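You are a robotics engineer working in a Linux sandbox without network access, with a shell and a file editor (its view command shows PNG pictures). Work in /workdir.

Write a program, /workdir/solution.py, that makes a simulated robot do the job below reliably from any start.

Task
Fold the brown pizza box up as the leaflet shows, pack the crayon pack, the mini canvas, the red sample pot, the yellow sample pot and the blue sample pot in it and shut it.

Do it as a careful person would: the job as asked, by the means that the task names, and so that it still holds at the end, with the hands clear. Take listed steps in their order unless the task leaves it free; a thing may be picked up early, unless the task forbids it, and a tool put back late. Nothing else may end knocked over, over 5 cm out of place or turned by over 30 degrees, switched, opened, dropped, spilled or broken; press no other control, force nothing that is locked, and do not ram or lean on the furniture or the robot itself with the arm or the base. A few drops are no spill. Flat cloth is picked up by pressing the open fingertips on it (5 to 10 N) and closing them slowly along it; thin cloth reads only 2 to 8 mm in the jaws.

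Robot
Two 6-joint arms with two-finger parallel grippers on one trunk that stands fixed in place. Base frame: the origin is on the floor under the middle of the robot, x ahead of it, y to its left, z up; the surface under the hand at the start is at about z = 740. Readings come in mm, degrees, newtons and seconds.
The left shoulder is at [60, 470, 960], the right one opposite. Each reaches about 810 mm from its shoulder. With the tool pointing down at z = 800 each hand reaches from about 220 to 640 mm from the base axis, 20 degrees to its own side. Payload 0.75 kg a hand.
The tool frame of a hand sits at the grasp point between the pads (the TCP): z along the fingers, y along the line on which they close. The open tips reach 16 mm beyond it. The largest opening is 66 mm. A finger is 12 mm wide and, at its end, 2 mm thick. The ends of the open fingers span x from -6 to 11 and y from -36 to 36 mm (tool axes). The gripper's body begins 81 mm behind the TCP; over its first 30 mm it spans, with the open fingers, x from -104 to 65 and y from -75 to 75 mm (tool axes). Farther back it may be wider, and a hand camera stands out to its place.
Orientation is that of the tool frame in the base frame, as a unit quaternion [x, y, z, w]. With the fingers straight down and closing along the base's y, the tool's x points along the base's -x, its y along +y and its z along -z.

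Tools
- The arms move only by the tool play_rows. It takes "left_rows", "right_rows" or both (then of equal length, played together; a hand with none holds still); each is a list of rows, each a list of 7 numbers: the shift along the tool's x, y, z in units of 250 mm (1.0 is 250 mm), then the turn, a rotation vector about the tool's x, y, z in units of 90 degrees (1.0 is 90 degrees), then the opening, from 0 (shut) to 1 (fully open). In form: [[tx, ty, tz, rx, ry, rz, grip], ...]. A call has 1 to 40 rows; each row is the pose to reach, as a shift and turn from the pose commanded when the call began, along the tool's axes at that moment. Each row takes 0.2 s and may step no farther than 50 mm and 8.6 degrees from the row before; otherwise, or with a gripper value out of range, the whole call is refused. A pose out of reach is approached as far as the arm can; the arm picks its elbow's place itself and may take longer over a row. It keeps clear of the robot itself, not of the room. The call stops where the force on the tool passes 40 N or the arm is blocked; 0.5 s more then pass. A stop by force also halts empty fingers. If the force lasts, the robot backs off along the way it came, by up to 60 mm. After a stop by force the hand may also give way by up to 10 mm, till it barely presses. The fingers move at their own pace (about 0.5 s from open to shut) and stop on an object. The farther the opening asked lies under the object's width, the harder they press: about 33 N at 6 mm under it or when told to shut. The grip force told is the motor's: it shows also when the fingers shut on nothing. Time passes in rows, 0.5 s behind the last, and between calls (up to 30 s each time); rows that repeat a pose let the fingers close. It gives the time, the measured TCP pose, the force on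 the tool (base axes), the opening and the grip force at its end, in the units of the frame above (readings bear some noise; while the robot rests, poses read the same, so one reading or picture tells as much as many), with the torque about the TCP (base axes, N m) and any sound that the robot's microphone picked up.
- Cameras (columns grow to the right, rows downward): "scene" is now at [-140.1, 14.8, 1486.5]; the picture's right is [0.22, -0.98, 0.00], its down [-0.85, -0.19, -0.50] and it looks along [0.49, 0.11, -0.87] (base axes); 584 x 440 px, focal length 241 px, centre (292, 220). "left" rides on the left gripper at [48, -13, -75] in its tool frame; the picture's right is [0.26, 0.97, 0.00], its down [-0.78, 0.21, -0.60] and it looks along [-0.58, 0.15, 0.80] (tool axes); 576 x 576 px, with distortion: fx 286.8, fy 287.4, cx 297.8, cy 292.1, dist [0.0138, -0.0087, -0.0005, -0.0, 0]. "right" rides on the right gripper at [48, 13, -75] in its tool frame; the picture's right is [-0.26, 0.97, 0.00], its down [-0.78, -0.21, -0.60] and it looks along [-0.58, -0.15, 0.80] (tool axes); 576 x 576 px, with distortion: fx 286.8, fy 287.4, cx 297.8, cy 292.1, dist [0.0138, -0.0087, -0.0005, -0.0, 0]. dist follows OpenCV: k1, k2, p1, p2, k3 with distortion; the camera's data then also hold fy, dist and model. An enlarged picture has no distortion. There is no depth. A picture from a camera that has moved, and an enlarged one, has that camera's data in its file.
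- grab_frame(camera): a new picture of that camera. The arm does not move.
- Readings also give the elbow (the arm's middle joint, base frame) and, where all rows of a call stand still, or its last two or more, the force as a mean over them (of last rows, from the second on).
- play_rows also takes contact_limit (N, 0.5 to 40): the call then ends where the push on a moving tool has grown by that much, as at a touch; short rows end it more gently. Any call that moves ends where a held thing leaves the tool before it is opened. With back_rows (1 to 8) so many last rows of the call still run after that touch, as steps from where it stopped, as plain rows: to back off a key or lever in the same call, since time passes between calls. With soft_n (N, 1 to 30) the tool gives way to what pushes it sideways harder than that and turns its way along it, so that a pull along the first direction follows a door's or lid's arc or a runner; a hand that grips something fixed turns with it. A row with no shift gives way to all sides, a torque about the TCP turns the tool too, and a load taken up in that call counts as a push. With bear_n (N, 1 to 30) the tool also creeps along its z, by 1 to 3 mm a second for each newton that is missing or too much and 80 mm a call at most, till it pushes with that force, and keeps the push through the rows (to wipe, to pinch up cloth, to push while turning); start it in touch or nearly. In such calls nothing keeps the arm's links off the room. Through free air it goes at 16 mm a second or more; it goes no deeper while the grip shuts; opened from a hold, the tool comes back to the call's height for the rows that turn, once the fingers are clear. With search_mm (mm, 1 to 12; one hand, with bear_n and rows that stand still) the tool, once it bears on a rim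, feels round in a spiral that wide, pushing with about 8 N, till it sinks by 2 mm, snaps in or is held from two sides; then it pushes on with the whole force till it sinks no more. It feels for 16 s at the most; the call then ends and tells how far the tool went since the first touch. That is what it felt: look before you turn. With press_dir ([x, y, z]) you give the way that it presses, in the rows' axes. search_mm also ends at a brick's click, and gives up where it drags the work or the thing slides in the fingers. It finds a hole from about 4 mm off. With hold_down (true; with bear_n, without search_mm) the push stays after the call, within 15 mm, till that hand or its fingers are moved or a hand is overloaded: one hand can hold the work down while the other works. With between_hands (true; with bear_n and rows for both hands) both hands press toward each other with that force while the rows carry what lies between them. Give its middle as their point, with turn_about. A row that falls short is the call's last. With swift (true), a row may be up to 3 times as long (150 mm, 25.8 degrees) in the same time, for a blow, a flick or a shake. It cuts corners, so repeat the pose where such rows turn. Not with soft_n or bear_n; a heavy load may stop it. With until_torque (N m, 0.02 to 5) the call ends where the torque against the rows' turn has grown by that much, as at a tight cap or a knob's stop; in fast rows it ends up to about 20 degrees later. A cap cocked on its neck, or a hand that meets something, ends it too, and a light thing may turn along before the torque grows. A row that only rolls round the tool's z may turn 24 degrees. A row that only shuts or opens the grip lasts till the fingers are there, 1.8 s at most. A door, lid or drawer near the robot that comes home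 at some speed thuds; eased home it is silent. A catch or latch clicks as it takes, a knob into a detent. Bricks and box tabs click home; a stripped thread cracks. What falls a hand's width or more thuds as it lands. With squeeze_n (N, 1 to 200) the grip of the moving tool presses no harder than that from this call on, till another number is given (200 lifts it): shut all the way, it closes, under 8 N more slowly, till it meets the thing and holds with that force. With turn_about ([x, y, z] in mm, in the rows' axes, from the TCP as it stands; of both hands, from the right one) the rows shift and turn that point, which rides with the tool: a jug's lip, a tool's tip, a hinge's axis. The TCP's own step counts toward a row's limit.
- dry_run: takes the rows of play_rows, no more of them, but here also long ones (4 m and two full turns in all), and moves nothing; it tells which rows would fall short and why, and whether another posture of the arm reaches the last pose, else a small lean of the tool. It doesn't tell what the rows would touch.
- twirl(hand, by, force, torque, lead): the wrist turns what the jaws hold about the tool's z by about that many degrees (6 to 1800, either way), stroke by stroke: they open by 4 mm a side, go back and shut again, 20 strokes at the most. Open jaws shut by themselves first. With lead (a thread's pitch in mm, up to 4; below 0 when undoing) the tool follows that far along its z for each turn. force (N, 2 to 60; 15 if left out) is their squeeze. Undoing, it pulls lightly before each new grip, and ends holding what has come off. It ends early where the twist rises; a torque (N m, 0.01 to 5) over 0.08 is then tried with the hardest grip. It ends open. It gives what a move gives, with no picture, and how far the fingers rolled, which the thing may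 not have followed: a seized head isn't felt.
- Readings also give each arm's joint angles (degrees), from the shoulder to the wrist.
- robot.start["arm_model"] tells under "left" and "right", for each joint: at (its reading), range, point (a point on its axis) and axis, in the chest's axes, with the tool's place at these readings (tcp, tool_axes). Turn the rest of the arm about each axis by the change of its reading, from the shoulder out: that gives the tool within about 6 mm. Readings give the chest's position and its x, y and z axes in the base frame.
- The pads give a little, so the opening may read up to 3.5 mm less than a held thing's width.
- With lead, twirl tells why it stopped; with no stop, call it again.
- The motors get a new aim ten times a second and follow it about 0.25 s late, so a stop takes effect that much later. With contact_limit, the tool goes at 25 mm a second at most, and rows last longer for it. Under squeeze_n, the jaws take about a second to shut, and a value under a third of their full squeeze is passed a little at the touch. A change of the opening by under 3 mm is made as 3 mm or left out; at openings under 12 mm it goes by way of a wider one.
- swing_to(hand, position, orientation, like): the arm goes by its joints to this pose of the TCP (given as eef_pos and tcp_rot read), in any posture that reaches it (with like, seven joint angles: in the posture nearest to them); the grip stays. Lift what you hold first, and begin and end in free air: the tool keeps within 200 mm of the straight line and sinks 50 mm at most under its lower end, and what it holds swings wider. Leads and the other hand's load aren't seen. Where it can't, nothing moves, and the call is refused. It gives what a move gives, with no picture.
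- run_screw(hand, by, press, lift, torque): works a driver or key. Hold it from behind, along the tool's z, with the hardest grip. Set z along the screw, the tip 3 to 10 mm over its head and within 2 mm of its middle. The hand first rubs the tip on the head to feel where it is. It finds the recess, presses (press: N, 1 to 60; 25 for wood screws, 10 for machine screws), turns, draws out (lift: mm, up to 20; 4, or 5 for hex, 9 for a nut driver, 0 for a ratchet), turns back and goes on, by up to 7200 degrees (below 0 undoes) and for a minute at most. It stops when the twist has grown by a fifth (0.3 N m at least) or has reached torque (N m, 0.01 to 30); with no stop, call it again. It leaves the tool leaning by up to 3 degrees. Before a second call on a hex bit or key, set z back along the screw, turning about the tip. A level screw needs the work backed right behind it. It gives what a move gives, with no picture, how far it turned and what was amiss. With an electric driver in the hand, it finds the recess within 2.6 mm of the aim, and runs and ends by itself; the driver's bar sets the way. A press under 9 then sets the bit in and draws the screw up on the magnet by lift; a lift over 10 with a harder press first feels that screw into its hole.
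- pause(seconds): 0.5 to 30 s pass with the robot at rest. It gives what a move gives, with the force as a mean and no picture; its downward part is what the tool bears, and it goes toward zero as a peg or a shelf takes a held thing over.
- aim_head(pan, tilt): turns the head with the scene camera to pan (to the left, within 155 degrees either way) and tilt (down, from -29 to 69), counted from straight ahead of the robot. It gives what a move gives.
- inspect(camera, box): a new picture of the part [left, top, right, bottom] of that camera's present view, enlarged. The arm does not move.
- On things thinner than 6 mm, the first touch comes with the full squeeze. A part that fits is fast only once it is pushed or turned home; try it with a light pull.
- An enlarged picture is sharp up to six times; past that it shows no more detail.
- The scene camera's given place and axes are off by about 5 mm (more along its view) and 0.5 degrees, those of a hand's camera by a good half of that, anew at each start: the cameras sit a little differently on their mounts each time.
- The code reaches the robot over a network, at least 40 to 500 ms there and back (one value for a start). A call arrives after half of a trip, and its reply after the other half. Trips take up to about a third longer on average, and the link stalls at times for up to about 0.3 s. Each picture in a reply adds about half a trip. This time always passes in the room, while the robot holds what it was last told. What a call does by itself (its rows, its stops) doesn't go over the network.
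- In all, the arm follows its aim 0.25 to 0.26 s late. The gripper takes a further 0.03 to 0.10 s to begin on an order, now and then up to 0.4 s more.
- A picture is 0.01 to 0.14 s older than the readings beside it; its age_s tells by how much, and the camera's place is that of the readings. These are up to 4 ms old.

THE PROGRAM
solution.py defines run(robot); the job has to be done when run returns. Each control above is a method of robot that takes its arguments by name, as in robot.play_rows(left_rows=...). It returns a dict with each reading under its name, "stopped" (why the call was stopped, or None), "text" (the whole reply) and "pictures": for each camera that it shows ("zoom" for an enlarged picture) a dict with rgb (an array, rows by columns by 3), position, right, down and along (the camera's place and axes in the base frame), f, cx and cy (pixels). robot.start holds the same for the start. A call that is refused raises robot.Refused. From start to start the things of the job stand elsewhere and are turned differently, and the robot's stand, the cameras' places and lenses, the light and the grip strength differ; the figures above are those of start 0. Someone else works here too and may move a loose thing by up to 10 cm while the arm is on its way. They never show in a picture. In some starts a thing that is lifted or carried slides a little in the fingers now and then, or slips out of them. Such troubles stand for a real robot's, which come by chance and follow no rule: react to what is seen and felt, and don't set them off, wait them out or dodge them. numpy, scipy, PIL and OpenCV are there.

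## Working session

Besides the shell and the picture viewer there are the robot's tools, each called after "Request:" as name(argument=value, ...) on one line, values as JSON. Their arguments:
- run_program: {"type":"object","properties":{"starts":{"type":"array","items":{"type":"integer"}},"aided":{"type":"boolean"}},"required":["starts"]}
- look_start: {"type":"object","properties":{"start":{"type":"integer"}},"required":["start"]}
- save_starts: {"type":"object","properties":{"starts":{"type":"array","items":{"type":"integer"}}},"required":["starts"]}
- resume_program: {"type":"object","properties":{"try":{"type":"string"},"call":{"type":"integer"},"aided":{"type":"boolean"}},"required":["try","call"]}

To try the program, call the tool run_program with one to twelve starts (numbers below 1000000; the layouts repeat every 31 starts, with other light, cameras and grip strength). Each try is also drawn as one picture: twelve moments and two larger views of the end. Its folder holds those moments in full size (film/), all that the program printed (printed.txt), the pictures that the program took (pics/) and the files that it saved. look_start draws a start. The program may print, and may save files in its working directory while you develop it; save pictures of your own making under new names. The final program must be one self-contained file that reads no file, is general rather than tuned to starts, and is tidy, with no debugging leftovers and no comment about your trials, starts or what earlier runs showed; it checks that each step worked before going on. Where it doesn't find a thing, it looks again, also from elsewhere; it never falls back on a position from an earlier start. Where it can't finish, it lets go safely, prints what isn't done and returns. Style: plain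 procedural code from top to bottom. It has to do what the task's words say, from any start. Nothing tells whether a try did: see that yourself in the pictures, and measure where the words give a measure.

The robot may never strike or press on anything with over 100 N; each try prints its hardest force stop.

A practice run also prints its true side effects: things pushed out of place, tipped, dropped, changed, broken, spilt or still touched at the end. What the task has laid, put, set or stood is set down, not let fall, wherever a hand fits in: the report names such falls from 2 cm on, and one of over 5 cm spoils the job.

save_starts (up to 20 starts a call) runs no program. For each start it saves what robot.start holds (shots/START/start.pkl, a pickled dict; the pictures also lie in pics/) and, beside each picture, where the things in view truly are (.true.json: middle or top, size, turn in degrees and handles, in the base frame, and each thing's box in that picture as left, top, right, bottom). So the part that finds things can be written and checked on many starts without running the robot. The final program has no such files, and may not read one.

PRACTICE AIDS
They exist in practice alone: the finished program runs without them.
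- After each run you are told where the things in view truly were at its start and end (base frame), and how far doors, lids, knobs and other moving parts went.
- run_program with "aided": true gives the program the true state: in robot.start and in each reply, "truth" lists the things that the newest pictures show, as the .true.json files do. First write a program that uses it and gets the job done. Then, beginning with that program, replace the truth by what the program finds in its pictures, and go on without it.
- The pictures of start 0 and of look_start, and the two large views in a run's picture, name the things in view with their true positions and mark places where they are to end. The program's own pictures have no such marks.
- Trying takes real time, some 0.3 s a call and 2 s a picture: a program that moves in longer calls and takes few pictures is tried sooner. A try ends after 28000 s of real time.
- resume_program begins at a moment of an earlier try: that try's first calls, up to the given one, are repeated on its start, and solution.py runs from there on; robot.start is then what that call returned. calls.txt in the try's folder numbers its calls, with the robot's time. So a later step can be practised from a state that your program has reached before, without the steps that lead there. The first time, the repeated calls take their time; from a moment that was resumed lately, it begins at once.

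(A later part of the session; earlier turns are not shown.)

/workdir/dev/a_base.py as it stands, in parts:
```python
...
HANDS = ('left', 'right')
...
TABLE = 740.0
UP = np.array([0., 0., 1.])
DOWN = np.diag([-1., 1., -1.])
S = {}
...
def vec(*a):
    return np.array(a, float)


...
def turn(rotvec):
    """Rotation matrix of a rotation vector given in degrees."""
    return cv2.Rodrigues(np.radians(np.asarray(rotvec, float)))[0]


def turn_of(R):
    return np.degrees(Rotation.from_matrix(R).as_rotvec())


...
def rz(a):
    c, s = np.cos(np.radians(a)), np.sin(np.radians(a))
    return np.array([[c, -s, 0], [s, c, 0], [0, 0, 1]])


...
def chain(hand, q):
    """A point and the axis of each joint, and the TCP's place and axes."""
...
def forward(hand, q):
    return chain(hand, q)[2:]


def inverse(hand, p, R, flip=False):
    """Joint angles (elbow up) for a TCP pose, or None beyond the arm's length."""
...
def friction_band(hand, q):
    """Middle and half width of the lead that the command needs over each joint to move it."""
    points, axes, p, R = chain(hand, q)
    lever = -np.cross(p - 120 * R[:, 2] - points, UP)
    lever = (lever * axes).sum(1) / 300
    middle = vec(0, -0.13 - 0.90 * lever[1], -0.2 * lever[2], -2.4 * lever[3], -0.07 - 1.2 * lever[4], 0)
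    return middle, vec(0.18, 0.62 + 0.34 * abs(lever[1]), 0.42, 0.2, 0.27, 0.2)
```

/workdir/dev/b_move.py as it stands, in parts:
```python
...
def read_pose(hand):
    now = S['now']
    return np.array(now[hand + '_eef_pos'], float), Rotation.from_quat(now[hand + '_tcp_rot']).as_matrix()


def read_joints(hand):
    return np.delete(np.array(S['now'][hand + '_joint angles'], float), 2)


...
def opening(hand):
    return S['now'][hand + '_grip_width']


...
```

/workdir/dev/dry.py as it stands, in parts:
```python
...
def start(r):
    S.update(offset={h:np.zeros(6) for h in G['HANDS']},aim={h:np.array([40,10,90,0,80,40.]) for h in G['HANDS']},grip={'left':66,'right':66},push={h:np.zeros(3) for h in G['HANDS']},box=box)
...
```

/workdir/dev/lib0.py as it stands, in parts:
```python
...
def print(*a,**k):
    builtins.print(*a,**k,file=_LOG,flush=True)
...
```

View /workdir/pics/a.png

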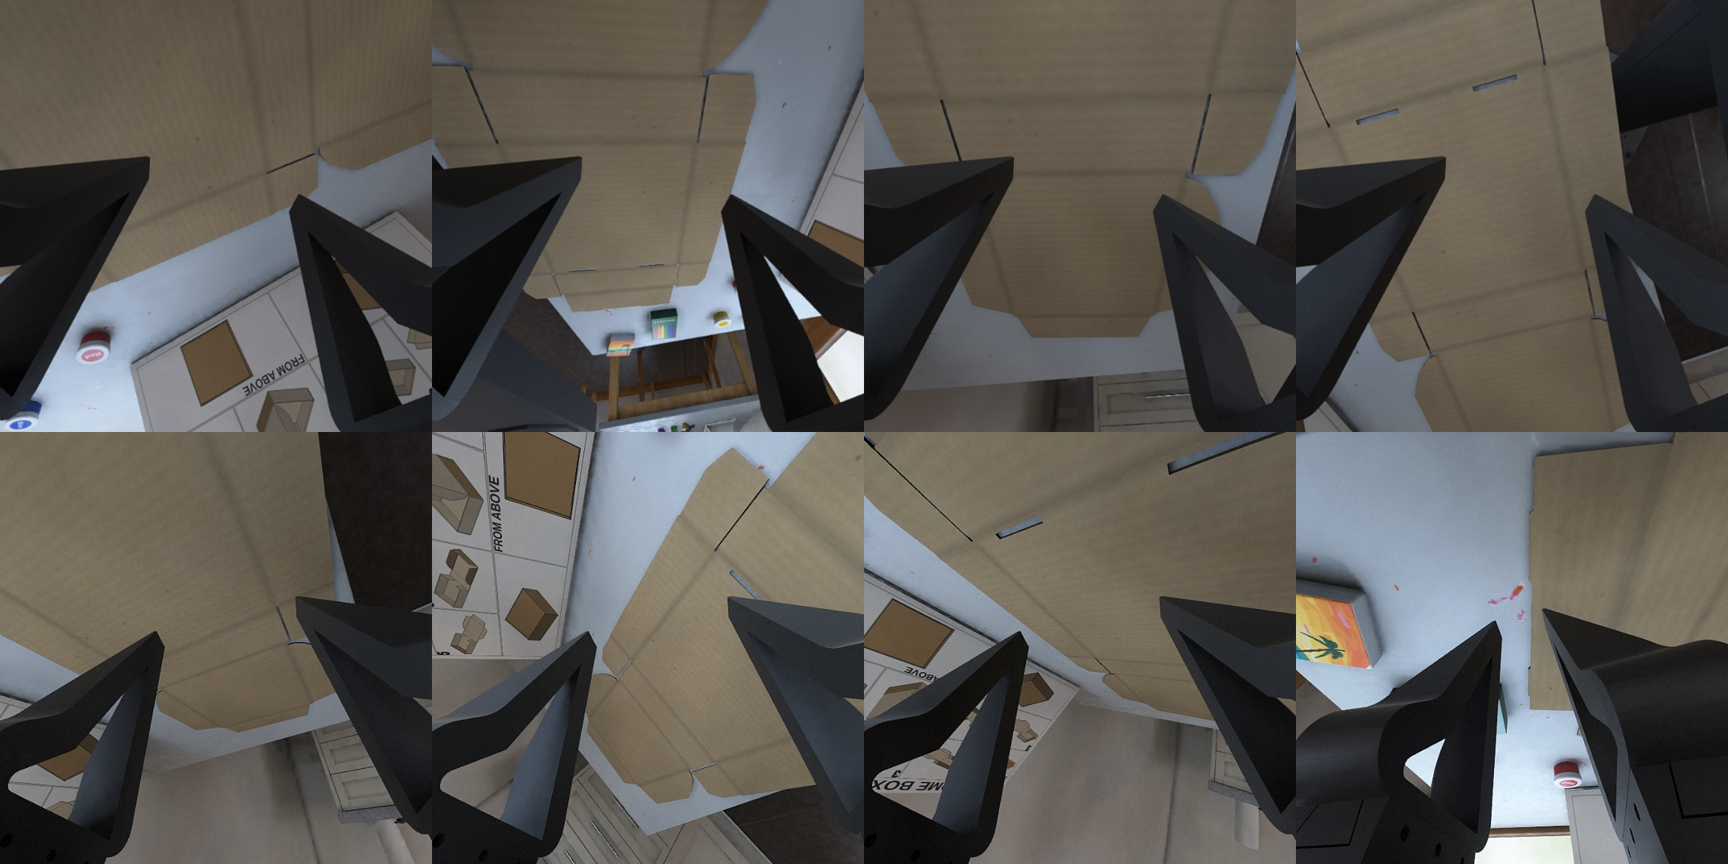

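```bash
cd /workdir; cat > dev/c_see.py <<'E'
# ---------------------------------------------------------------- the card

CARD = 1.6
NEAR, FAR = -1, 1
END = {NEAR: 'near', FAR: 'far'}


def mirrored(half):
    return half + [(-u, v) for u, v in half[::-1]]


def card_panels():
    """Each panel's parent, a point on its crease, the way it leads off and its outline, all in the flat blank."""
    panels = {
        'base': (None, None, None, mirrored([(91, -94.6), (91, 94.6)])),
        'front': ('base', (0, -94.6), (0, -1), mirrored([(90.5, -146.6), (90.5, -94.6)])),
        'top': ('front', (0, -146.6), (0, -1), mirrored([(89, -151.5), (89, -146.6)])),
        'inner': ('top', (0, -151.5), (0, -1),
                  mirrored([(32.5, -201), (34.5, -203), (65.5, -203), (67.5, -201), (85, -201), (88, -151.5)])),
        'back': ('base', (0, 94.6), (0, 1), mirrored([(90.5, 94.6), (90.5, 146.6)])),
        'lid': ('back', (0, 146.6), (0, 1), mirrored([(87.5, 146.6), (87.5, 328.8)])),
        'flap': ('lid', (0, 328.8), (0, 1), mirrored([(82.5, 328.8), (71.5, 373)]))}
    for s, end in END.items():
        def own(outline):
            return [(s * u, v) for u, v in outline][::s]
        panels[end + ' side'] = ('base', (91 * s, 0), (s, 0), own([(91, -92.2), (142.3, -92.2), (142.3, 92.2), (91, 92.2)]))
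        panels[end + ' front ear'] = (end + ' side', (0, -92.2), (0, -1),
                                      own([(92.5, -92.2), (92.5, -150.5), (131, -150.5), (141, -131), (141, -92.2)]))
        panels[end + ' back ear'] = (end + ' side', (0, 92.2), (0, 1),
                                     own([(92.5, 92.2), (141, 92.2), (141, 128.5), (131, 148), (92.5, 148)]))
        panels[end + ' wing'] = ('lid', (87.5 * s, 0), (s, 0),
                                 own([(87.5, 149), (96, 152), (105, 159), (114, 170), (123, 184), (131.5, 201),
                                      (131.5, 306.5), (87.5, 323.5)]))
    return panels


PANELS = card_panels()


def rim_points(outline, step=4.):
    """Points along an outline, and the outward direction at each."""
    points, outward = [], []
    corners = np.c_[outline, np.zeros(len(outline))]
    for a, b in zip(corners, np.roll(corners, -1, 0)):
        length = np.linalg.norm(b - a)
        if length > 7:
            for t in np.linspace(2.5, length - 2.5, int(length / step)):
                points.append(a + (b - a) * t / length)
                outward.append(np.cross(b - a, UP) / length)
    return np.array(points), np.array(outward)


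RIMS = {name: rim_points(panel[3]) for name, panel in PANELS.items()}


def placements(box):
    """Axes and origin that take each panel from the flat blank to its place. The box is a dict of its
    x, y and yaw and of the angles of its creases."""
    placed = {'base': (rz(box['yaw']), vec(box['x'], box['y'], TABLE + CARD / 2))}
    for name, (parent, point, way, _) in list(PANELS.items())[1:]:
        R, t = placed[parent]
        if box.get(name):
            bend, point = turn(vec(way[1], -way[0], 0) * box[name]), vec(*point, 0)
            R, t = R @ bend, t + R @ (point - bend @ point)
        placed[name] = R, t
    return placed


def card_shapes(box, names=PANELS):
    placed = placements(box)
    return [np.array(PANELS[n][3]) @ placed[n][0][:, :2].T + placed[n][1] for n in names]


# ---------------------------------------------------------------- pictures

def block(xs, ys, zs):
    return np.array([(x, y, z) for x in xs for y in ys for z in zs], float)


def hand_shapes(p, R, width):
    """Convex pieces that hold the fingers and the gripper's body."""
    pieces = [block((-106, 67), (-77, 77), (-80, -125)), block((36, 62), (-28, 28), (-55, -85)), block((-50, 50), (-50, 50), (-125, -230))]
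    for s in (-1, 1):
        finger = np.r_[block((-5, 11), (-1, 4), (17,)), block((-30, 36), (-1, 40), (-45, -81))]
        pieces.append((finger + [0, width / 2, 0]) * [1, s, 1])
    return [piece @ R.T + p for piece in pieces]


def arm_shapes(hand, q, width):
    points, axes, p, R = chain(hand, q)
    ball = 60 * block((-1, 1), (-1, 1), (-1, 1))
    return hand_shapes(p, R, width) + [np.r_[a + ball, b + ball] for a, b in ((points[0], points[2]), (points[2], points[3]))]


def colour_of(picture):
    """The picture as a pinhole camera takes it, and that camera's matrix."""
    K = np.array([[picture['f'], 0, picture['cx']], [0, picture.get('fy', picture['f']), picture['cy']], [0, 0, 1]])
    rgb = np.asarray(picture['rgb'], np.float32)
    if 'dist' in picture:
        maps = cv2.initUndistortRectifyMap(K, np.asarray(picture['dist'], float), None, K, rgb.shape[1::-1], cv2.CV_32FC1)
        rgb = cv2.remap(rgb, *maps, cv2.INTER_LINEAR, borderMode=cv2.BORDER_REPLICATE)
    return cv2.GaussianBlur(rgb, (0, 0), 0.8), K


def view_of(camera, picture):
    rgb, K = colour_of(picture)
    U, _, V = np.linalg.svd(np.c_[picture['right'], picture['down'], picture['along']])
    view = dict(camera=camera, rgb=rgb, K=K, brown=(rgb[..., 0] - rgb[..., 2]) / (rgb.sum(2) + 30), light=rgb.mean(2),
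                given=(U @ V, np.array(picture['position'], float)),
                joints={h: read_joints(h) for h in HANDS}, width={h: opening(h) for h in HANDS})
    if camera in HANDS:
        p, R = read_pose(camera)
        view['given'] = R.T @ view['given'][0], R.T @ (view['given'][1] - p)
    locate(view, S['offset'], S['mount'])
    view['hidden'] = hidden_in(view)
    return view


def locate(view, offset, mount):
    """Put the view's camera where the calibration has it."""
    camera = view['camera']
    R, t = view['given']
    R, t = R @ turn(mount[camera][:3]), t + mount[camera][3:]
    if camera in HANDS:
        p, Q = forward(camera, view['joints'][camera] + offset[camera])
        R, t = Q @ R, p + Q @ t
    view['R'], view['t'] = R, t


def project(view, points):
    local = (points - view['t']) @ view['R']
    return (local / np.maximum(local[..., 2:], 1e-3)) @ view['K'][:2].T


def on_level(view, pixels, z):
    """Where the rays through these pixels meet a level plane."""
    rays = np.c_[pixels, np.ones(len(pixels))] @ np.linalg.inv(view['K']).T @ view['R'].T
    return view['t'] + rays * (z - view['t'][2]) / np.minimum(rays[:, 2:], -1e-3)


def paint(view, shapes, solid=False, shrink=1):
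    """Mask of flat outlines, or of the hulls of point sets."""
    rows, columns = view['light'].shape
    mask = np.zeros((rows // shrink, columns // shrink), np.uint8)
    for shape in shapes:
        depth = (shape - view['t']) @ view['R'][:, 2] - 8
        if depth.min() < 0:
            count = len(shape)
            pairs = [(i, j) for i in range(count) for j in range(count)] if solid else [(i, (i + 1) % count) for i in range(count)]
            kept = []
            for i, j in pairs:
                if depth[i] >= 0:
                    kept.append(shape[i])
                if depth[i] * depth[j] < 0:
                    kept.append(shape[i] + (shape[j] - shape[i]) * depth[i] / (depth[i] - depth[j]))
            if not kept:
                continue
            shape = np.array(kept)
        outline = np.round(((project(view, shape) + 0.5) / shrink - 0.5) * 8).astype(np.int32)
        cv2.fillPoly(mask, [cv2.convexHull(outline) if solid else outline], 1, shift=3)
    return mask


def hidden_in(view):
    """Where the robot's own parts may hide the table."""
    shapes = [block((-100, DECK[0]), (-700, 700), (DECK[1], DECK[1] - 30))]
    for h in HANDS:
        pieces = arm_shapes(h, view['joints'][h] + S['offset'][h], view['width'][h])
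        shapes += pieces[3:5] if h == view['camera'] else pieces
    return cv2.dilate(paint(view, shapes, True), np.ones((5, 5), np.uint8))


def sample(image, pixels, outside=None):
    x, y = pixels[..., 0].astype(np.float32), pixels[..., 1].astype(np.float32)
    if outside is None:
        return cv2.remap(image, x, y, cv2.INTER_LINEAR, borderMode=cv2.BORDER_REPLICATE)
    return cv2.remap(image, x, y, cv2.INTER_NEAREST, borderMode=cv2.BORDER_CONSTANT, borderValue=outside)


def rim_in_place(box):
    placed = placements(box)
    points = np.concatenate([RIMS[n][0] @ R.T + t for n, (R, t) in placed.items()])
    outward = np.concatenate([RIMS[n][1] @ R.T for n, (R, t) in placed.items()])
    normal = np.concatenate([np.tile(R[:, 2], (len(RIMS[n][0]), 1)) for n, (R, t) in placed.items()])
    return points, outward, normal


def match_outline(view, box, reach):
    """Find the card's edge within reach (pixels) of the points of its expected silhouette. Gives the points'
    numbers, their shifts to the face that makes the silhouette, the pixels found and the directions searched."""
    points, outward, normal = rim_in_place(box)
    at = project(view, points)
    along = project(view, points + 0.3 * np.cross(normal, outward)) - at
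    across = along[:, ::-1] * [1, -1] / (np.linalg.norm(along, axis=1)[:, None] + 1e-9)
    across *= np.sign(((project(view, points + 0.3 * outward) - at) * across).sum(1))[:, None]
    shift = normal * CARD / 2 * np.sign(((project(view, points + normal) - at) * across).sum(1))[:, None]
    at = project(view, points + shift)
    around = at[:, None] + across[:, None] * vec(-3, 0, 3, 6)[:, None]
    free = (sample(view['hidden'], around, 1) == 0).all(1) & ((points - view['t']) @ view['R'][:, 2] > 30)
    free &= (sample(paint(view, card_shapes(box)), around[:, 2:], 1) == 0).all(1)
    index = np.flatnonzero(free)
    view['expected'] = len(index)
    if len(index) == 0:
        return index, np.zeros((0, 3)), np.zeros((0, 2)), np.zeros((0, 2))
    steps = np.arange(-reach - 2, reach + 2.1, 0.5)
    line = at[index, None] + across[index, None] * steps[:, None]
    brown, light, hidden = sample(view['brown'], line), sample(view['light'], line), sample(view['hidden'], line, 1)
    edge = (brown[:, :-6] - brown[:, 6:]) * (light[:, 6:] > 0.6 * light[:, :-6]) * (hidden[:, :-6] + hidden[:, 6:] == 0)
    best, peak = edge.argmax(1), edge.max(1)
    weight = np.clip(edge - 0.6 * peak[:, None], 0, None) * (abs(np.arange(edge.shape[1]) - best[:, None]) < 5)
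    off = (weight * steps[3:-3]).sum(1) / (weight.sum(1) + 1e-9)
    index, off = index[peak > 0.035], off[peak > 0.035]
    return index, shift[index], at[index] + across[index] * off[:, None], across[index]


def misfit(view, points, match):
    index, shift, found, across = match
    return ((project(view, points[index] + shift) - found) * across).sum(1)


def solve(residuals, x, prior, spread, scale, rounds=3):
    """Robust least squares with a prior. Gives the solution, its covariance and the residuals."""
    x = np.array(x, float)
    for k in range(rounds):
        r = residuals(x)
        if k == 0:
            J = np.array([(residuals(x + step) - r) / 0.01 for step in 0.01 * np.eye(len(x))]).T
        weight = 1 / (1 + (r / scale) ** 2) ** 2 / (2 * scale) ** 2
        information = J.T @ (J * weight[:, None]) + np.diag(1 / spread ** 2)
        x -= np.linalg.solve(information, J.T @ (weight * r) + (x - prior) / spread ** 2)
    return x, np.linalg.inv(information), residuals(x)


DECK = (175., 836.)
E
cat > dev/tl.py <<'E'
import pickle,glob,json,sys,os
from PIL import Image
for f in ('a_base','b_move','c_see'): exec(open(f'/workdir/dev/{f}.py').read())
np.set_printoptions(precision=2,suppress=True,linewidth=200)
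poses=np.load('/workdir/dev/poses.npy')
def fresh(): S.update(offset={h:np.zeros(6) for h in HANDS},mount={c:np.zeros(6) for c in HANDS+('scene',)})
def load(f,cam=None):
    d=pickle.load(open(f,'rb')); S['now']=d['r']; pic=d['pic']
    if cam is None: cam='scene' if 'dist' not in pic else min(HANDS,key=lambda h:np.linalg.norm(pic['position']-d['r'][h+'_eef_pos']))
    v=view_of(cam,pic); v['truth']=d.get('truth'); return v
def draw(v,box=None,m=None,gam=.7):
    im=(255*(np.clip(v['rgb'],0,255)/255)**gam).astype(np.uint8).copy()
    cs,_=cv2.findContours(v['hidden'],cv2.RETR_LIST,cv2.CHAIN_APPROX_NONE); cv2.drawContours(im,cs,-1,(0,120,255),1)
    if box:
        for s in card_shapes(box):
            if ((s-v['t'])@v['R'][:,2]).min()>10: cv2.polylines(im,[np.round(project(v,s)*8).astype(np.int32)],True,(255,0,0),1,cv2.LINE_AA,3)
    if m is not None:
        for p in m[2]: cv2.circle(im,(int(round(p[0])),int(round(p[1]))),1,(0,255,0),-1)
    return im
def sheet(ims,cols=4,w=430,name='a'):
    ims=[cv2.resize(i,(w,int(i.shape[0]*w/i.shape[1])),interpolation=cv2.INTER_AREA) for i in ims]; H=max(i.shape[0] for i in ims)
    out=np.zeros((H*((len(ims)+cols-1)//cols),w*min(cols,len(ims)),3),np.uint8)
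    for k,i in enumerate(ims): out[k//cols*H:k//cols*H+i.shape[0],k%cols*w:k%cols*w+w]=i
    Image.fromarray(out).save(f'/workdir/pics/{name}.png')
E
cat > dev/v3.py <<'E'
exec(open('dev/tl.py').read())
fresh(); S['offset']['left']=vec(-0.14,0.34,-0.2,-0.14,0.39,0.62); S['offset']['right']=vec(1.95,-0.72,1.1,-3.09,-2.82,-1.2)
box=dict(zip(('x','y','yaw'),poses[1])); print(box); ims=[]
for n in ['h0','h5','h11','h17','h26','h33','h40','fright33']:
    v=load(f'runs/006_start1/{n}.pkl'); t=time.time(); m=match_outline(v,box,8); print(n,len(m[0]),v['expected'],time.time()-t); ims.append(draw(v,box,m))
for s in (1,14,17,28):
    fresh(); d=pickle.load(open(f'shots/{s}/start.pkl','rb')); S['now']=d; v=view_of('scene',d['pictures']['scene']); box=dict(zip(('x','y','yaw'),poses[s])); ims.append(draw(v,box,match_outline(v,box,5)))
sheet(ims)
E
python3 dev/v3.py
```

```text
{'x': np.float64(379.54646773378755), 'y': np.float64(59.01264136821783), 'yaw': np.float64(-8.440855163833142)}
h0 91 91 0.005819797515869141
h5 152 152 0.005171537399291992
h11 98 99 0.00416874885559082
h17 57 79 0.004737138748168945
h26 119 128 0.00507354736328125
h33 208 212 0.006544351577758789
h40 154 155 0.0057179927825927734
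fright33 12 19 0.004582643508911133
```

View /workdir/pics/a.png

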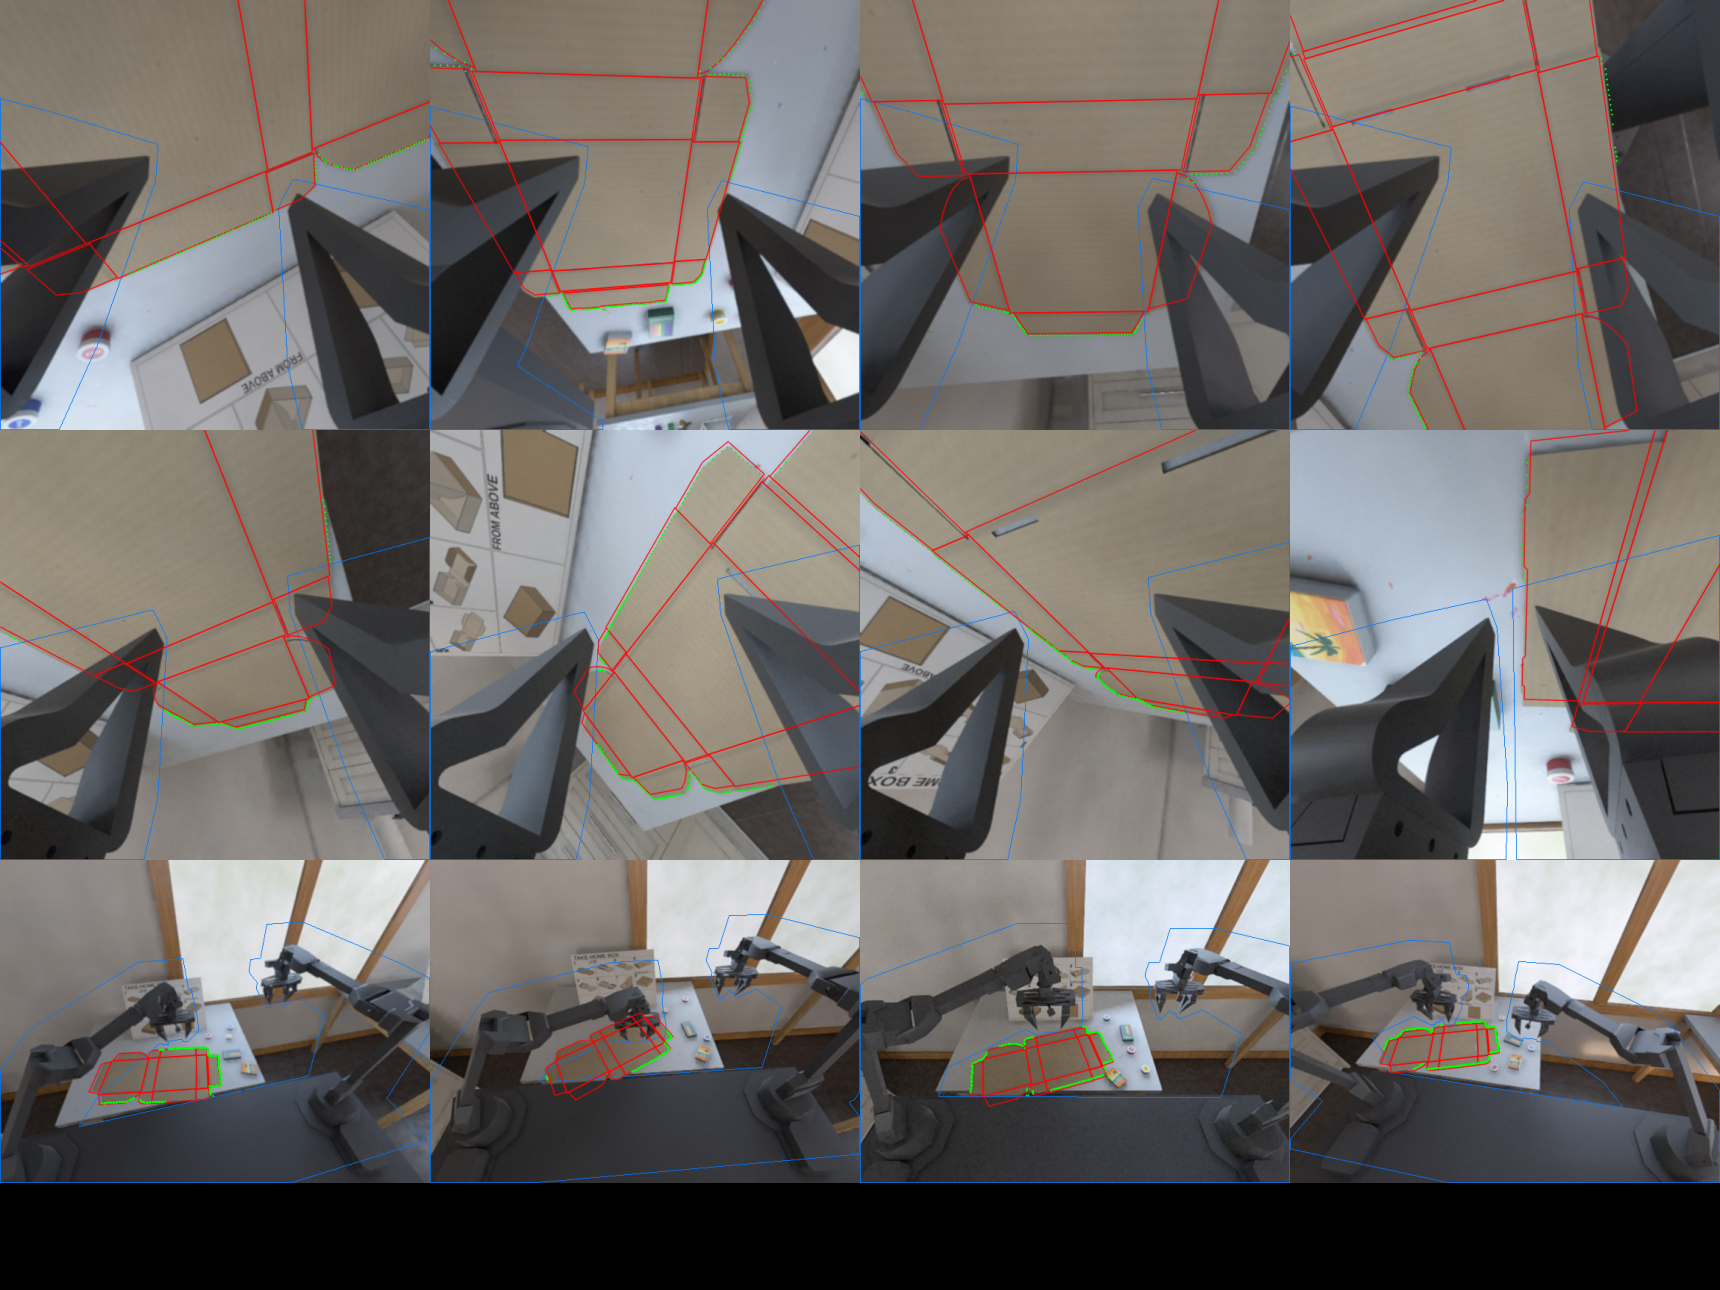

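```bash
cd /workdir; python3 - <<'E'
s=open('dev/c_see.py').read()
s=s.replace("ball = 60 * block((-1, 1), (-1, 1), (-1, 1))","ball = np.r_[26 * block((-1, 1), (-1, 1), (-1, 1)), 45 * np.eye(3), -45 * np.eye(3)]")
s=s.replace("block((-50, 50), (-50, 50), (-125, -230))]","block((-40, 40), (-40, 40), (-125, -230))]")
open('dev/c_see.py','w').write(s)
E
cat > dev/v4.py <<'E'
exec(open('dev/tl.py').read())
for run,s,off in(('006_start1',1,{'left':vec(-0.14,0.34,-0.2,-0.14,0.39,0.62),'right':vec(1.95,-0.72,1.1,-3.09,-2.82,-1.2)}),('006_start10',10,{'left':vec(0.75,0.26,0.19,-1.76,-0.64,0.38),'right':np.zeros(6)})):
  fresh(); S['offset'].update(off); box=dict(zip(('x','y','yaw'),poses[s])); V=[load(f'runs/{run}/h{k}.pkl') for k in range(48)]
  pts=rim_in_place(box)[0]
  for h in HANDS:
    W=[v for v in V if v['camera']==h]; x=np.r_[S['offset'][h],np.zeros(6),np.zeros(3)]
    def setx(x,W):
        for v in W:
            mid,half=friction_band(h,v['joints'][h]); P,A,p,R=chain(h,v['joints'][h]); lev=(-np.cross(p-120*R[:,2]-P,UP)*A).sum(1)/300
            locate(v,{h:x[:6]+lev*vec(0,x[12],x[13],x[14],x[14],0)},{h:x[6:12]})
    for sag in(1e-4,1.):
      for reach in(40,25,12,6,4,4):
        setx(x,W); M=[match_outline(v,box,reach) for v in W]
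        def res(x): setx(x,W); return np.concatenate([misfit(v,pts,m) for v,m in zip(W,M)])
        x,C,r=solve(res,x,0*x,np.r_[[2]*6,[.3]*3,[3]*3,[sag]*3],max(.7,reach/5))
      print(run,h,x,'med',np.median(abs(r)).round(2),len(r))
    # per-picture residual pose
    E=[]
    for v in W:
        setx(x,[v]); R0,t0=v['R'],v['t']; y=np.zeros(6); p0,Q0=forward(h,v['joints'][h]+x[:6]); tipp=p0+16*Q0[:,2]
        def sety(y): D=turn(y[:3]); v['R'],v['t']=D@R0,tipp+D@(t0-tipp)+y[3:]
        for reach in(6,4,3):
            sety(y); m=match_outline(v,box,reach)
            def res(y): sety(y); return misfit(v,pts,m)
            y,C,r=solve(res,y,0*y,vec(.5,.5,.5,2,2,2),.4)
        E.append(np.r_[y,np.sqrt(np.diag(C))[3:].max(),np.median(abs(r)),len(r)])
    E=np.array(E); g=E[:,6]<.8; print('  per-picture rms',np.sqrt((E[g,:6]**2).mean(0)),g.sum(),'med px',np.median(E[:,7]))
E
python3 dev/v4.py
```

```text
006_start1 left [-0.26  0.25 -0.11 -0.04  0.42  0.4  -0.52 -0.09 -0.11 -0.59  1.13  5.24  0.    0.   -0.  ] med 0.48 2318
006_start1 left [-0.21  0.46 -0.52 -0.1   0.34  0.53 -0.6  -0.05 -0.07 -0.16  0.58  5.91 -0.17  0.56 -0.29] med 0.44 2321
  per-picture rms [0.15 0.11 0.13 0.42 0.44 0.57] 7 med px 0.0770470573511761
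006_start1 right [ 1.8  -0.51  0.65 -2.94 -2.38 -1.2  -0.47 -0.11 -0.12  3.8   1.28  4.52 -0.   -0.    0.  ] med 0.58 3073
006_start1 right [ 1.81 -0.71  1.04 -2.94 -2.26 -1.24 -0.39  0.   -0.02  3.55  0.63  5.27  0.07 -0.47  1.44] med 0.5 3055
  per-picture rms [0.17 0.24 0.21 0.96 1.55 0.78] 7 med px 0.12356851964111823
006_start10 left [ 0.63 -0.    0.29 -1.6  -0.48  0.27 -0.25 -0.14 -0.09  1.34  0.1  -3.28  0.    0.   -0.  ] med 0.37 1860
006_start10 left [ 0.64 -0.08  0.17 -1.64 -0.52  0.29 -0.29 -0.12 -0.07  1.64 -0.19 -2.95  0.    0.24 -0.95] med 0.31 1866
  per-picture rms [0.12 0.1  0.06 0.29 0.62 0.15] 6 med px nan
006_start10 right [-1.85 -0.73  0.22 -1.73 -2.08  1.13  0.1   0.05  0.03 -2.67  2.84  1.74 -0.   -0.   -0.  ] med 2.59 623
006_start10 right [-2.55  1.89 -0.61 -2.12 -1.43  2.41  0.02  0.18  0.18 -2.15  1.42  1.95 -1.14 -0.3  -0.2 ] med 2.88 835
  per-picture rms [nan nan nan nan nan nan] 0 med px 2.447695519160342
numpy/_core/fromnumeric.py:3860: RuntimeWarning: Mean of empty slice.
  return _methods._mean(a, axis=axis, dtype=dtype,
numpy/_core/_methods.py:144: RuntimeWarning: invalid value encountered in scalar divide
  ret = ret.dtype.type(ret / rcount)
/workdir/dev/v4.py:27: RuntimeWarning: Mean of empty slice.
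  E=np.array(E); g=E[:,6]<.8; print('  per-picture rms',np.sqrt((E[g,:6]**2).mean(0)),g.sum(),'med px',np.median(E[:,7]))
numpy/_core/_methods.py:136: RuntimeWarning: invalid value encountered in divide
  ret = um.true_divide(
```

```bash
cd /workdir; cat > dev/v5.py <<'E'
exec(open('dev/tl.py').read())
for run,s,off in(('006_start1',1,{'left':vec(-0.14,0.34,-0.2,-0.14,0.39,0.62),'right':vec(1.95,-0.72,1.1,-3.09,-2.82,-1.2)}),('006_start10',10,{'left':vec(0.75,0.26,0.19,-1.76,-0.64,0.38),'right':np.zeros(6)})):
  fresh(); S['offset'].update(off); V=[load(f'runs/{run}/h{k}.pkl') for k in range(48)]
  for h in HANDS if s==1 else ['left']:
    W=[v for v in V if v['camera']==h]
    for a,b in zip(W[:-1],W[1:]):
        (p0,R0),(p1,R1)=forward(h,a['joints'][h]),forward(h,b['joints'][h]); q=inverse(h,p1+(p0-p1)*.05,R1@turn(turn_of(R1.T@R0)*.05)); b['dir']=np.clip((b['joints'][h]-q)/.2,-1,1)
    W=W[1:]
    x=np.r_[S['offset'][h],np.zeros(6),np.zeros(3),np.zeros(6),poses[s],np.zeros(6),np.zeros(3)]; prior=0*x; prior[21:24]=poses[s]
    def setx(x,W):
        for v in W:
            P,A,p,R=chain(h,v['joints'][h]); lev=(-np.cross(p-120*R[:,2]-P,UP)*A).sum(1)/300
            locate(v,{h:x[:6]+lev*vec(0,x[12],x[13],x[14],x[14],0)+x[15:21]*v['dir']+x[24:30]*(v['joints'][h]-vec(50,30,80,0,60,50))/50},{h:x[6:12]})
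            v['K']=v.setdefault('K0',v['K'])+np.array([[x[30],0,x[31]],[0,x[30],x[32]],[0,0,0]])
    bx=lambda x:dict(zip(('x','y','yaw'),x[21:24]))
    for sag,back,gain,lens in((1e-4,1e-4,1e-4,1e-4),(1.,1e-4,1e-4,1e-4),(1e-4,.5,1e-4,1e-4),(1e-4,1e-4,1,1e-4),(1e-4,1e-4,1e-4,3),(1,.5,1e-4,1e-4),(1,.5,1,3)):
      for reach in(20,12,6,4,4):
        setx(x,W); M=[match_outline(v,bx(x),reach) for v in W]
        def res(x): setx(x,W); pts=rim_in_place(bx(x))[0]; return np.concatenate([misfit(v,pts,m) for v,m in zip(W,M)])
        x,C,r=solve(res,x,prior,np.r_[[2]*6,[.3]*3,[3]*3,[sag]*3,[back]*6,.3,.3,.1,[gain]*6,[lens]*3],max(.7,reach/5))
      q=inverse(h,vec(380,60,756),DOWN)-off[h]; P,A,p,R=chain(h,q); lev=(-np.cross(p-120*R[:,2]-P,UP)*A).sum(1)/300
      print(run,h,'med',np.median(abs(r)).round(2),'tcp',forward(h,q+x[:6]+lev*vec(0,x[12],x[13],x[14],x[14],0)+x[24:30]*(q-vec(50,30,80,0,60,50))/50)[0]-[380,60,756],'mt',x[9:12],'box',x[21:24]-poses[s],x[12:15]*(sag>.1),x[15:21] if back>.1 else '',x[24:30] if gain>.1 else '',x[30:] if lens>1 else '')
E
python3 dev/v5.py
```

```text
006_start1 left med 0.48 tcp [0.26 1.02 0.61] mt [-0.52  1.12  5.52] box [-0.19  0.16  0.06] [ 0.  0. -0.]   
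006_start1 left med 0.43 tcp [0.2  0.54 1.33] mt [-0.17  0.77  6.19] box [-0.17  0.25 -0.02] [-0.18  0.61 -0.11]   
006_start1 left med 0.33 tcp [-0.02  0.82  0.75] mt [-0.88  1.35  5.79] box [-0.12  0.12  0.02] [ 0.  0. -0.] [-0.03 -0.01 -0.07 -0.05 -0.07 -0.05]  
006_start1 left med 0.37 tcp [-0.01  0.95  2.68] mt [-0.46  0.93  6.45] box [-0.09  0.18 -0.04] [ 0.  0. -0.]  [-0.21 -0.51 -0.39 -0.14 -0.19 -0.06] 
006_start1 left med 0.47 tcp [0.27 0.67 0.36] mt [-0.96  0.66  4.46] box [-0.03  0.11 -0.05] [ 0.  0. -0.]   [ 0.7  -1.87  0.95]
006_start1 left med 0.28 tcp [-0.04  0.11  0.7 ] mt [-0.62  0.59  5.04] box [-0.03  0.13 -0.05] [-0.34  1.03 -0.55] [-0.06  0.03 -0.05 -0.05 -0.12 -0.11]  
006_start1 left med 0.25 tcp [-0.04  0.08  1.36] mt [-1.07  0.3   5.9 ] box [ 0.05  0.08 -0.09] [ 0.06  0.3  -0.24] [-0.05  0.03 -0.03 -0.03 -0.09 -0.01] [-0.03 -0.59 -0.26 -0.14 -0.06 -0.07] [-1.35 -1.09 -1.25]Traceback (most recent call last):
  File "/workdir/dev/v5.py", line 21, in <module>
    q=inverse(h,vec(380,60,756),DOWN)-off[h]; P,A,p,R=chain(h,q); lev=(-np.cross(p-120*R[:,2]-P,UP)*A).sum(1)/300
      ~~~~~~~~~~~~~~~~~~~~~~~~~~~~~~~^~~~~~~
TypeError: unsupported operand type(s) for -: 'NoneType' and 'float'
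```

```bash
cd /workdir; cat > dev/v6.py <<'E'
exec(open('dev/tl.py').read())
ims=[]
for s in range(31):
    fresh(); d=pickle.load(open(f'shots/{s}/start.pkl','rb')); S['now']=d; box=dict(zip(('x','y','yaw'),poses[s])); out=[]
    for c in('scene','left','right'):
        v=view_of(c,d['pictures'][c]); m=paint(v,card_shapes(box)); k=np.ones((7,7) if c=='scene' else (45,45),np.uint8); free=v['hidden']==0
        a=(cv2.erode(m,k)>0)&free; b=(cv2.dilate(m,k,iterations=2)>0)&(cv2.dilate(m,k)==0)&free&(v['light']>50)
        f=lambda m:(100*np.percentile(v['brown'][m],[5,50,95])).round().astype(int).tolist()+[int(np.median(v['light'][m]))] if m.sum()>50 else None
        out.append((f(a),f(b)))
        if s in(2,20,21,22): ims.append(draw(v,box)); ims.append(cv2.applyColorMap(np.clip(v['brown']*600+100,0,255).astype(np.uint8),cv2.COLORMAP_JET)[...,::-1])
    print(s,*out)
sheet(ims,6,290)
E
python3 dev/v6.py
```

```text
0 ([6, 11, 15, 80], [-7, -1, 3, 104]) ([9, 12, 17, 101], [-5, 0, 20, 127]) ([9, 9, 10, 112], [-5, -5, -5, 169])
1 ([6, 7, 9, 77], [-8, -5, -3, 101]) ([6, 7, 9, 103], [-7, -6, -3, 135]) ([6, 7, 8, 109], [-21, -7, 37, 154])
2 ([6, 13, 15, 67], [-8, 1, 3, 87]) ([4, 10, 12, 80], [-8, -1, 2, 100]) ([7, 8, 9, 114], [-17, -5, 32, 166])
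3 ([10, 14, 16, 50], [-5, 3, 5, 66]) ([10, 12, 15, 70], [-4, -1, 19, 107]) ([10, 11, 12, 79], [-4, -4, -3, 127])
4 ([7, 9, 11, 102], [-6, -4, 1, 123]) ([7, 9, 11, 90], [-6, -4, 16, 120]) ([6, 7, 8, 139], [-6, -6, -6, 204])
5 ([5, 10, 14, 87], [-5, 0, 8, 109]) ([8, 9, 12, 102], [-8, -1, 26, 129]) ([9, 10, 11, 96], [-24, -2, 28, 143])
6 ([5, 9, 12, 85], [-8, -1, 1, 106]) ([12, 14, 17, 95], [-10, 2, 18, 117]) ([7, 8, 9, 84], [-16, -6, -2, 130])
7 ([9, 14, 18, 69], [-5, 3, 6, 82]) ([9, 12, 17, 98], [-5, 2, 21, 113]) ([8, 10, 12, 84], [-13, -5, 29, 151])
8 ([9, 14, 15, 72], [-8, 1, 2, 98]) ([12, 14, 15, 77], [-5, 1, 6, 98]) ([9, 11, 13, 96], [-23, -5, 42, 114])
9 ([12, 13, 14, 79], [-2, 0, 2, 108]) ([11, 13, 13, 78], [-2, -1, 18, 106]) ([12, 13, 14, 94], [-16, 0, 1, 133])
10 ([10, 13, 15, 80], [-4, 1, 3, 99]) ([11, 13, 15, 91], [-2, 3, 21, 109]) ([10, 11, 12, 109], [-4, -3, -2, 155])
11 ([3, 13, 16, 63], [-5, 3, 7, 80]) ([9, 12, 15, 86], [-5, -1, 5, 131]) ([9, 10, 11, 124], [-5, -4, 28, 188])
12 ([8, 11, 14, 77], [-6, 0, 4, 94]) ([12, 14, 17, 87], [-7, 2, 20, 102]) ([10, 11, 12, 102], [-12, -3, 34, 131])
13 ([5, 9, 13, 75], [-8, -1, 1, 90]) ([9, 11, 15, 96], [-6, 0, 5, 108]) ([5, 7, 8, 96], [-8, -7, -6, 151])
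14 ([10, 14, 16, 59], [-5, 2, 3, 82]) ([10, 12, 14, 96], [-4, -3, 19, 150]) ([11, 12, 12, 92], [-3, -3, -2, 145])
15 ([10, 11, 12, 63], [-5, -2, -1, 93]) ([13, 14, 15, 66], [-2, 0, 17, 108]) ([13, 14, 14, 74], [-2, -1, 0, 117])
16 ([7, 11, 15, 81], [-7, 1, 3, 105]) ([10, 13, 17, 130], [-1, 0, 8, 206]) ([7, 7, 8, 102], [-7, -6, -6, 155])
17 ([9, 14, 15, 61], [-6, 1, 3, 99]) ([12, 14, 15, 88], [-4, 2, 27, 116]) ([11, 13, 14, 82], [-3, -2, -2, 142])
18 ([8, 13, 16, 67], [-6, 3, 4, 83]) ([7, 11, 14, 90], [-7, 2, 19, 129]) ([6, 9, 10, 78], [-20, -6, 30, 141])
19 ([7, 8, 10, 79], [-6, -4, -1, 100]) ([8, 9, 11, 96], [-6, -4, 2, 123]) ([0, 6, 7, 122], [-8, -7, -7, 177])
20 ([12, 17, 18, 49], [-3, 5, 6, 65]) ([10, 13, 15, 93], [-4, 0, 20, 130]) (None, [-3, -2, -1, 141])
21 ([6, 9, 10, 91], [-6, -4, -1, 129]) ([9, 10, 11, 100], [-5, -4, -3, 182]) (None, None)
22 ([11, 14, 17, 69], [-3, 2, 4, 94]) ([12, 14, 15, 76], [-3, 0, 21, 104]) (None, None)
23 ([10, 14, 15, 67], [-6, 2, 2, 93]) ([5, 14, 15, 78], [-4, 0, 19, 108]) ([8, 9, 10, 88], [-9, -5, -2, 133])
24 ([10, 13, 14, 63], [-3, 1, 2, 90]) ([9, 10, 12, 77], [-3, -2, -1, 116]) (None, None)
25 ([11, 13, 14, 65], [-5, 0, 1, 93]) ([12, 13, 14, 88], [-4, -1, 1, 128]) (None, [-7, -6, -1, 135])
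26 ([9, 11, 13, 88], [-5, 0, 2, 106]) ([8, 9, 11, 83], [-6, 0, 17, 118]) ([8, 9, 10, 105], [-5, -4, -4, 162])
27 ([7, 12, 16, 79], [-7, -3, 3, 118]) ([10, 12, 15, 100], [-5, -1, 20, 126]) ([8, 9, 9, 117], [-24, -5, 37, 150])
28 ([8, 9, 11, 88], [-6, -2, 2, 112]) ([8, 9, 10, 129], [-5, -5, 17, 173]) ([0, 8, 9, 98], [-6, -5, -5, 143])
29 ([7, 10, 12, 85], [-7, -1, 12, 100]) ([9, 11, 13, 83], [-5, -3, 18, 126]) (None, None)
30 ([9, 15, 16, 55], [-6, 3, 4, 75]) ([7, 11, 13, 98], [-8, 1, 18, 120]) ([10, 12, 13, 76], [-16, -5, -4, 143])
```

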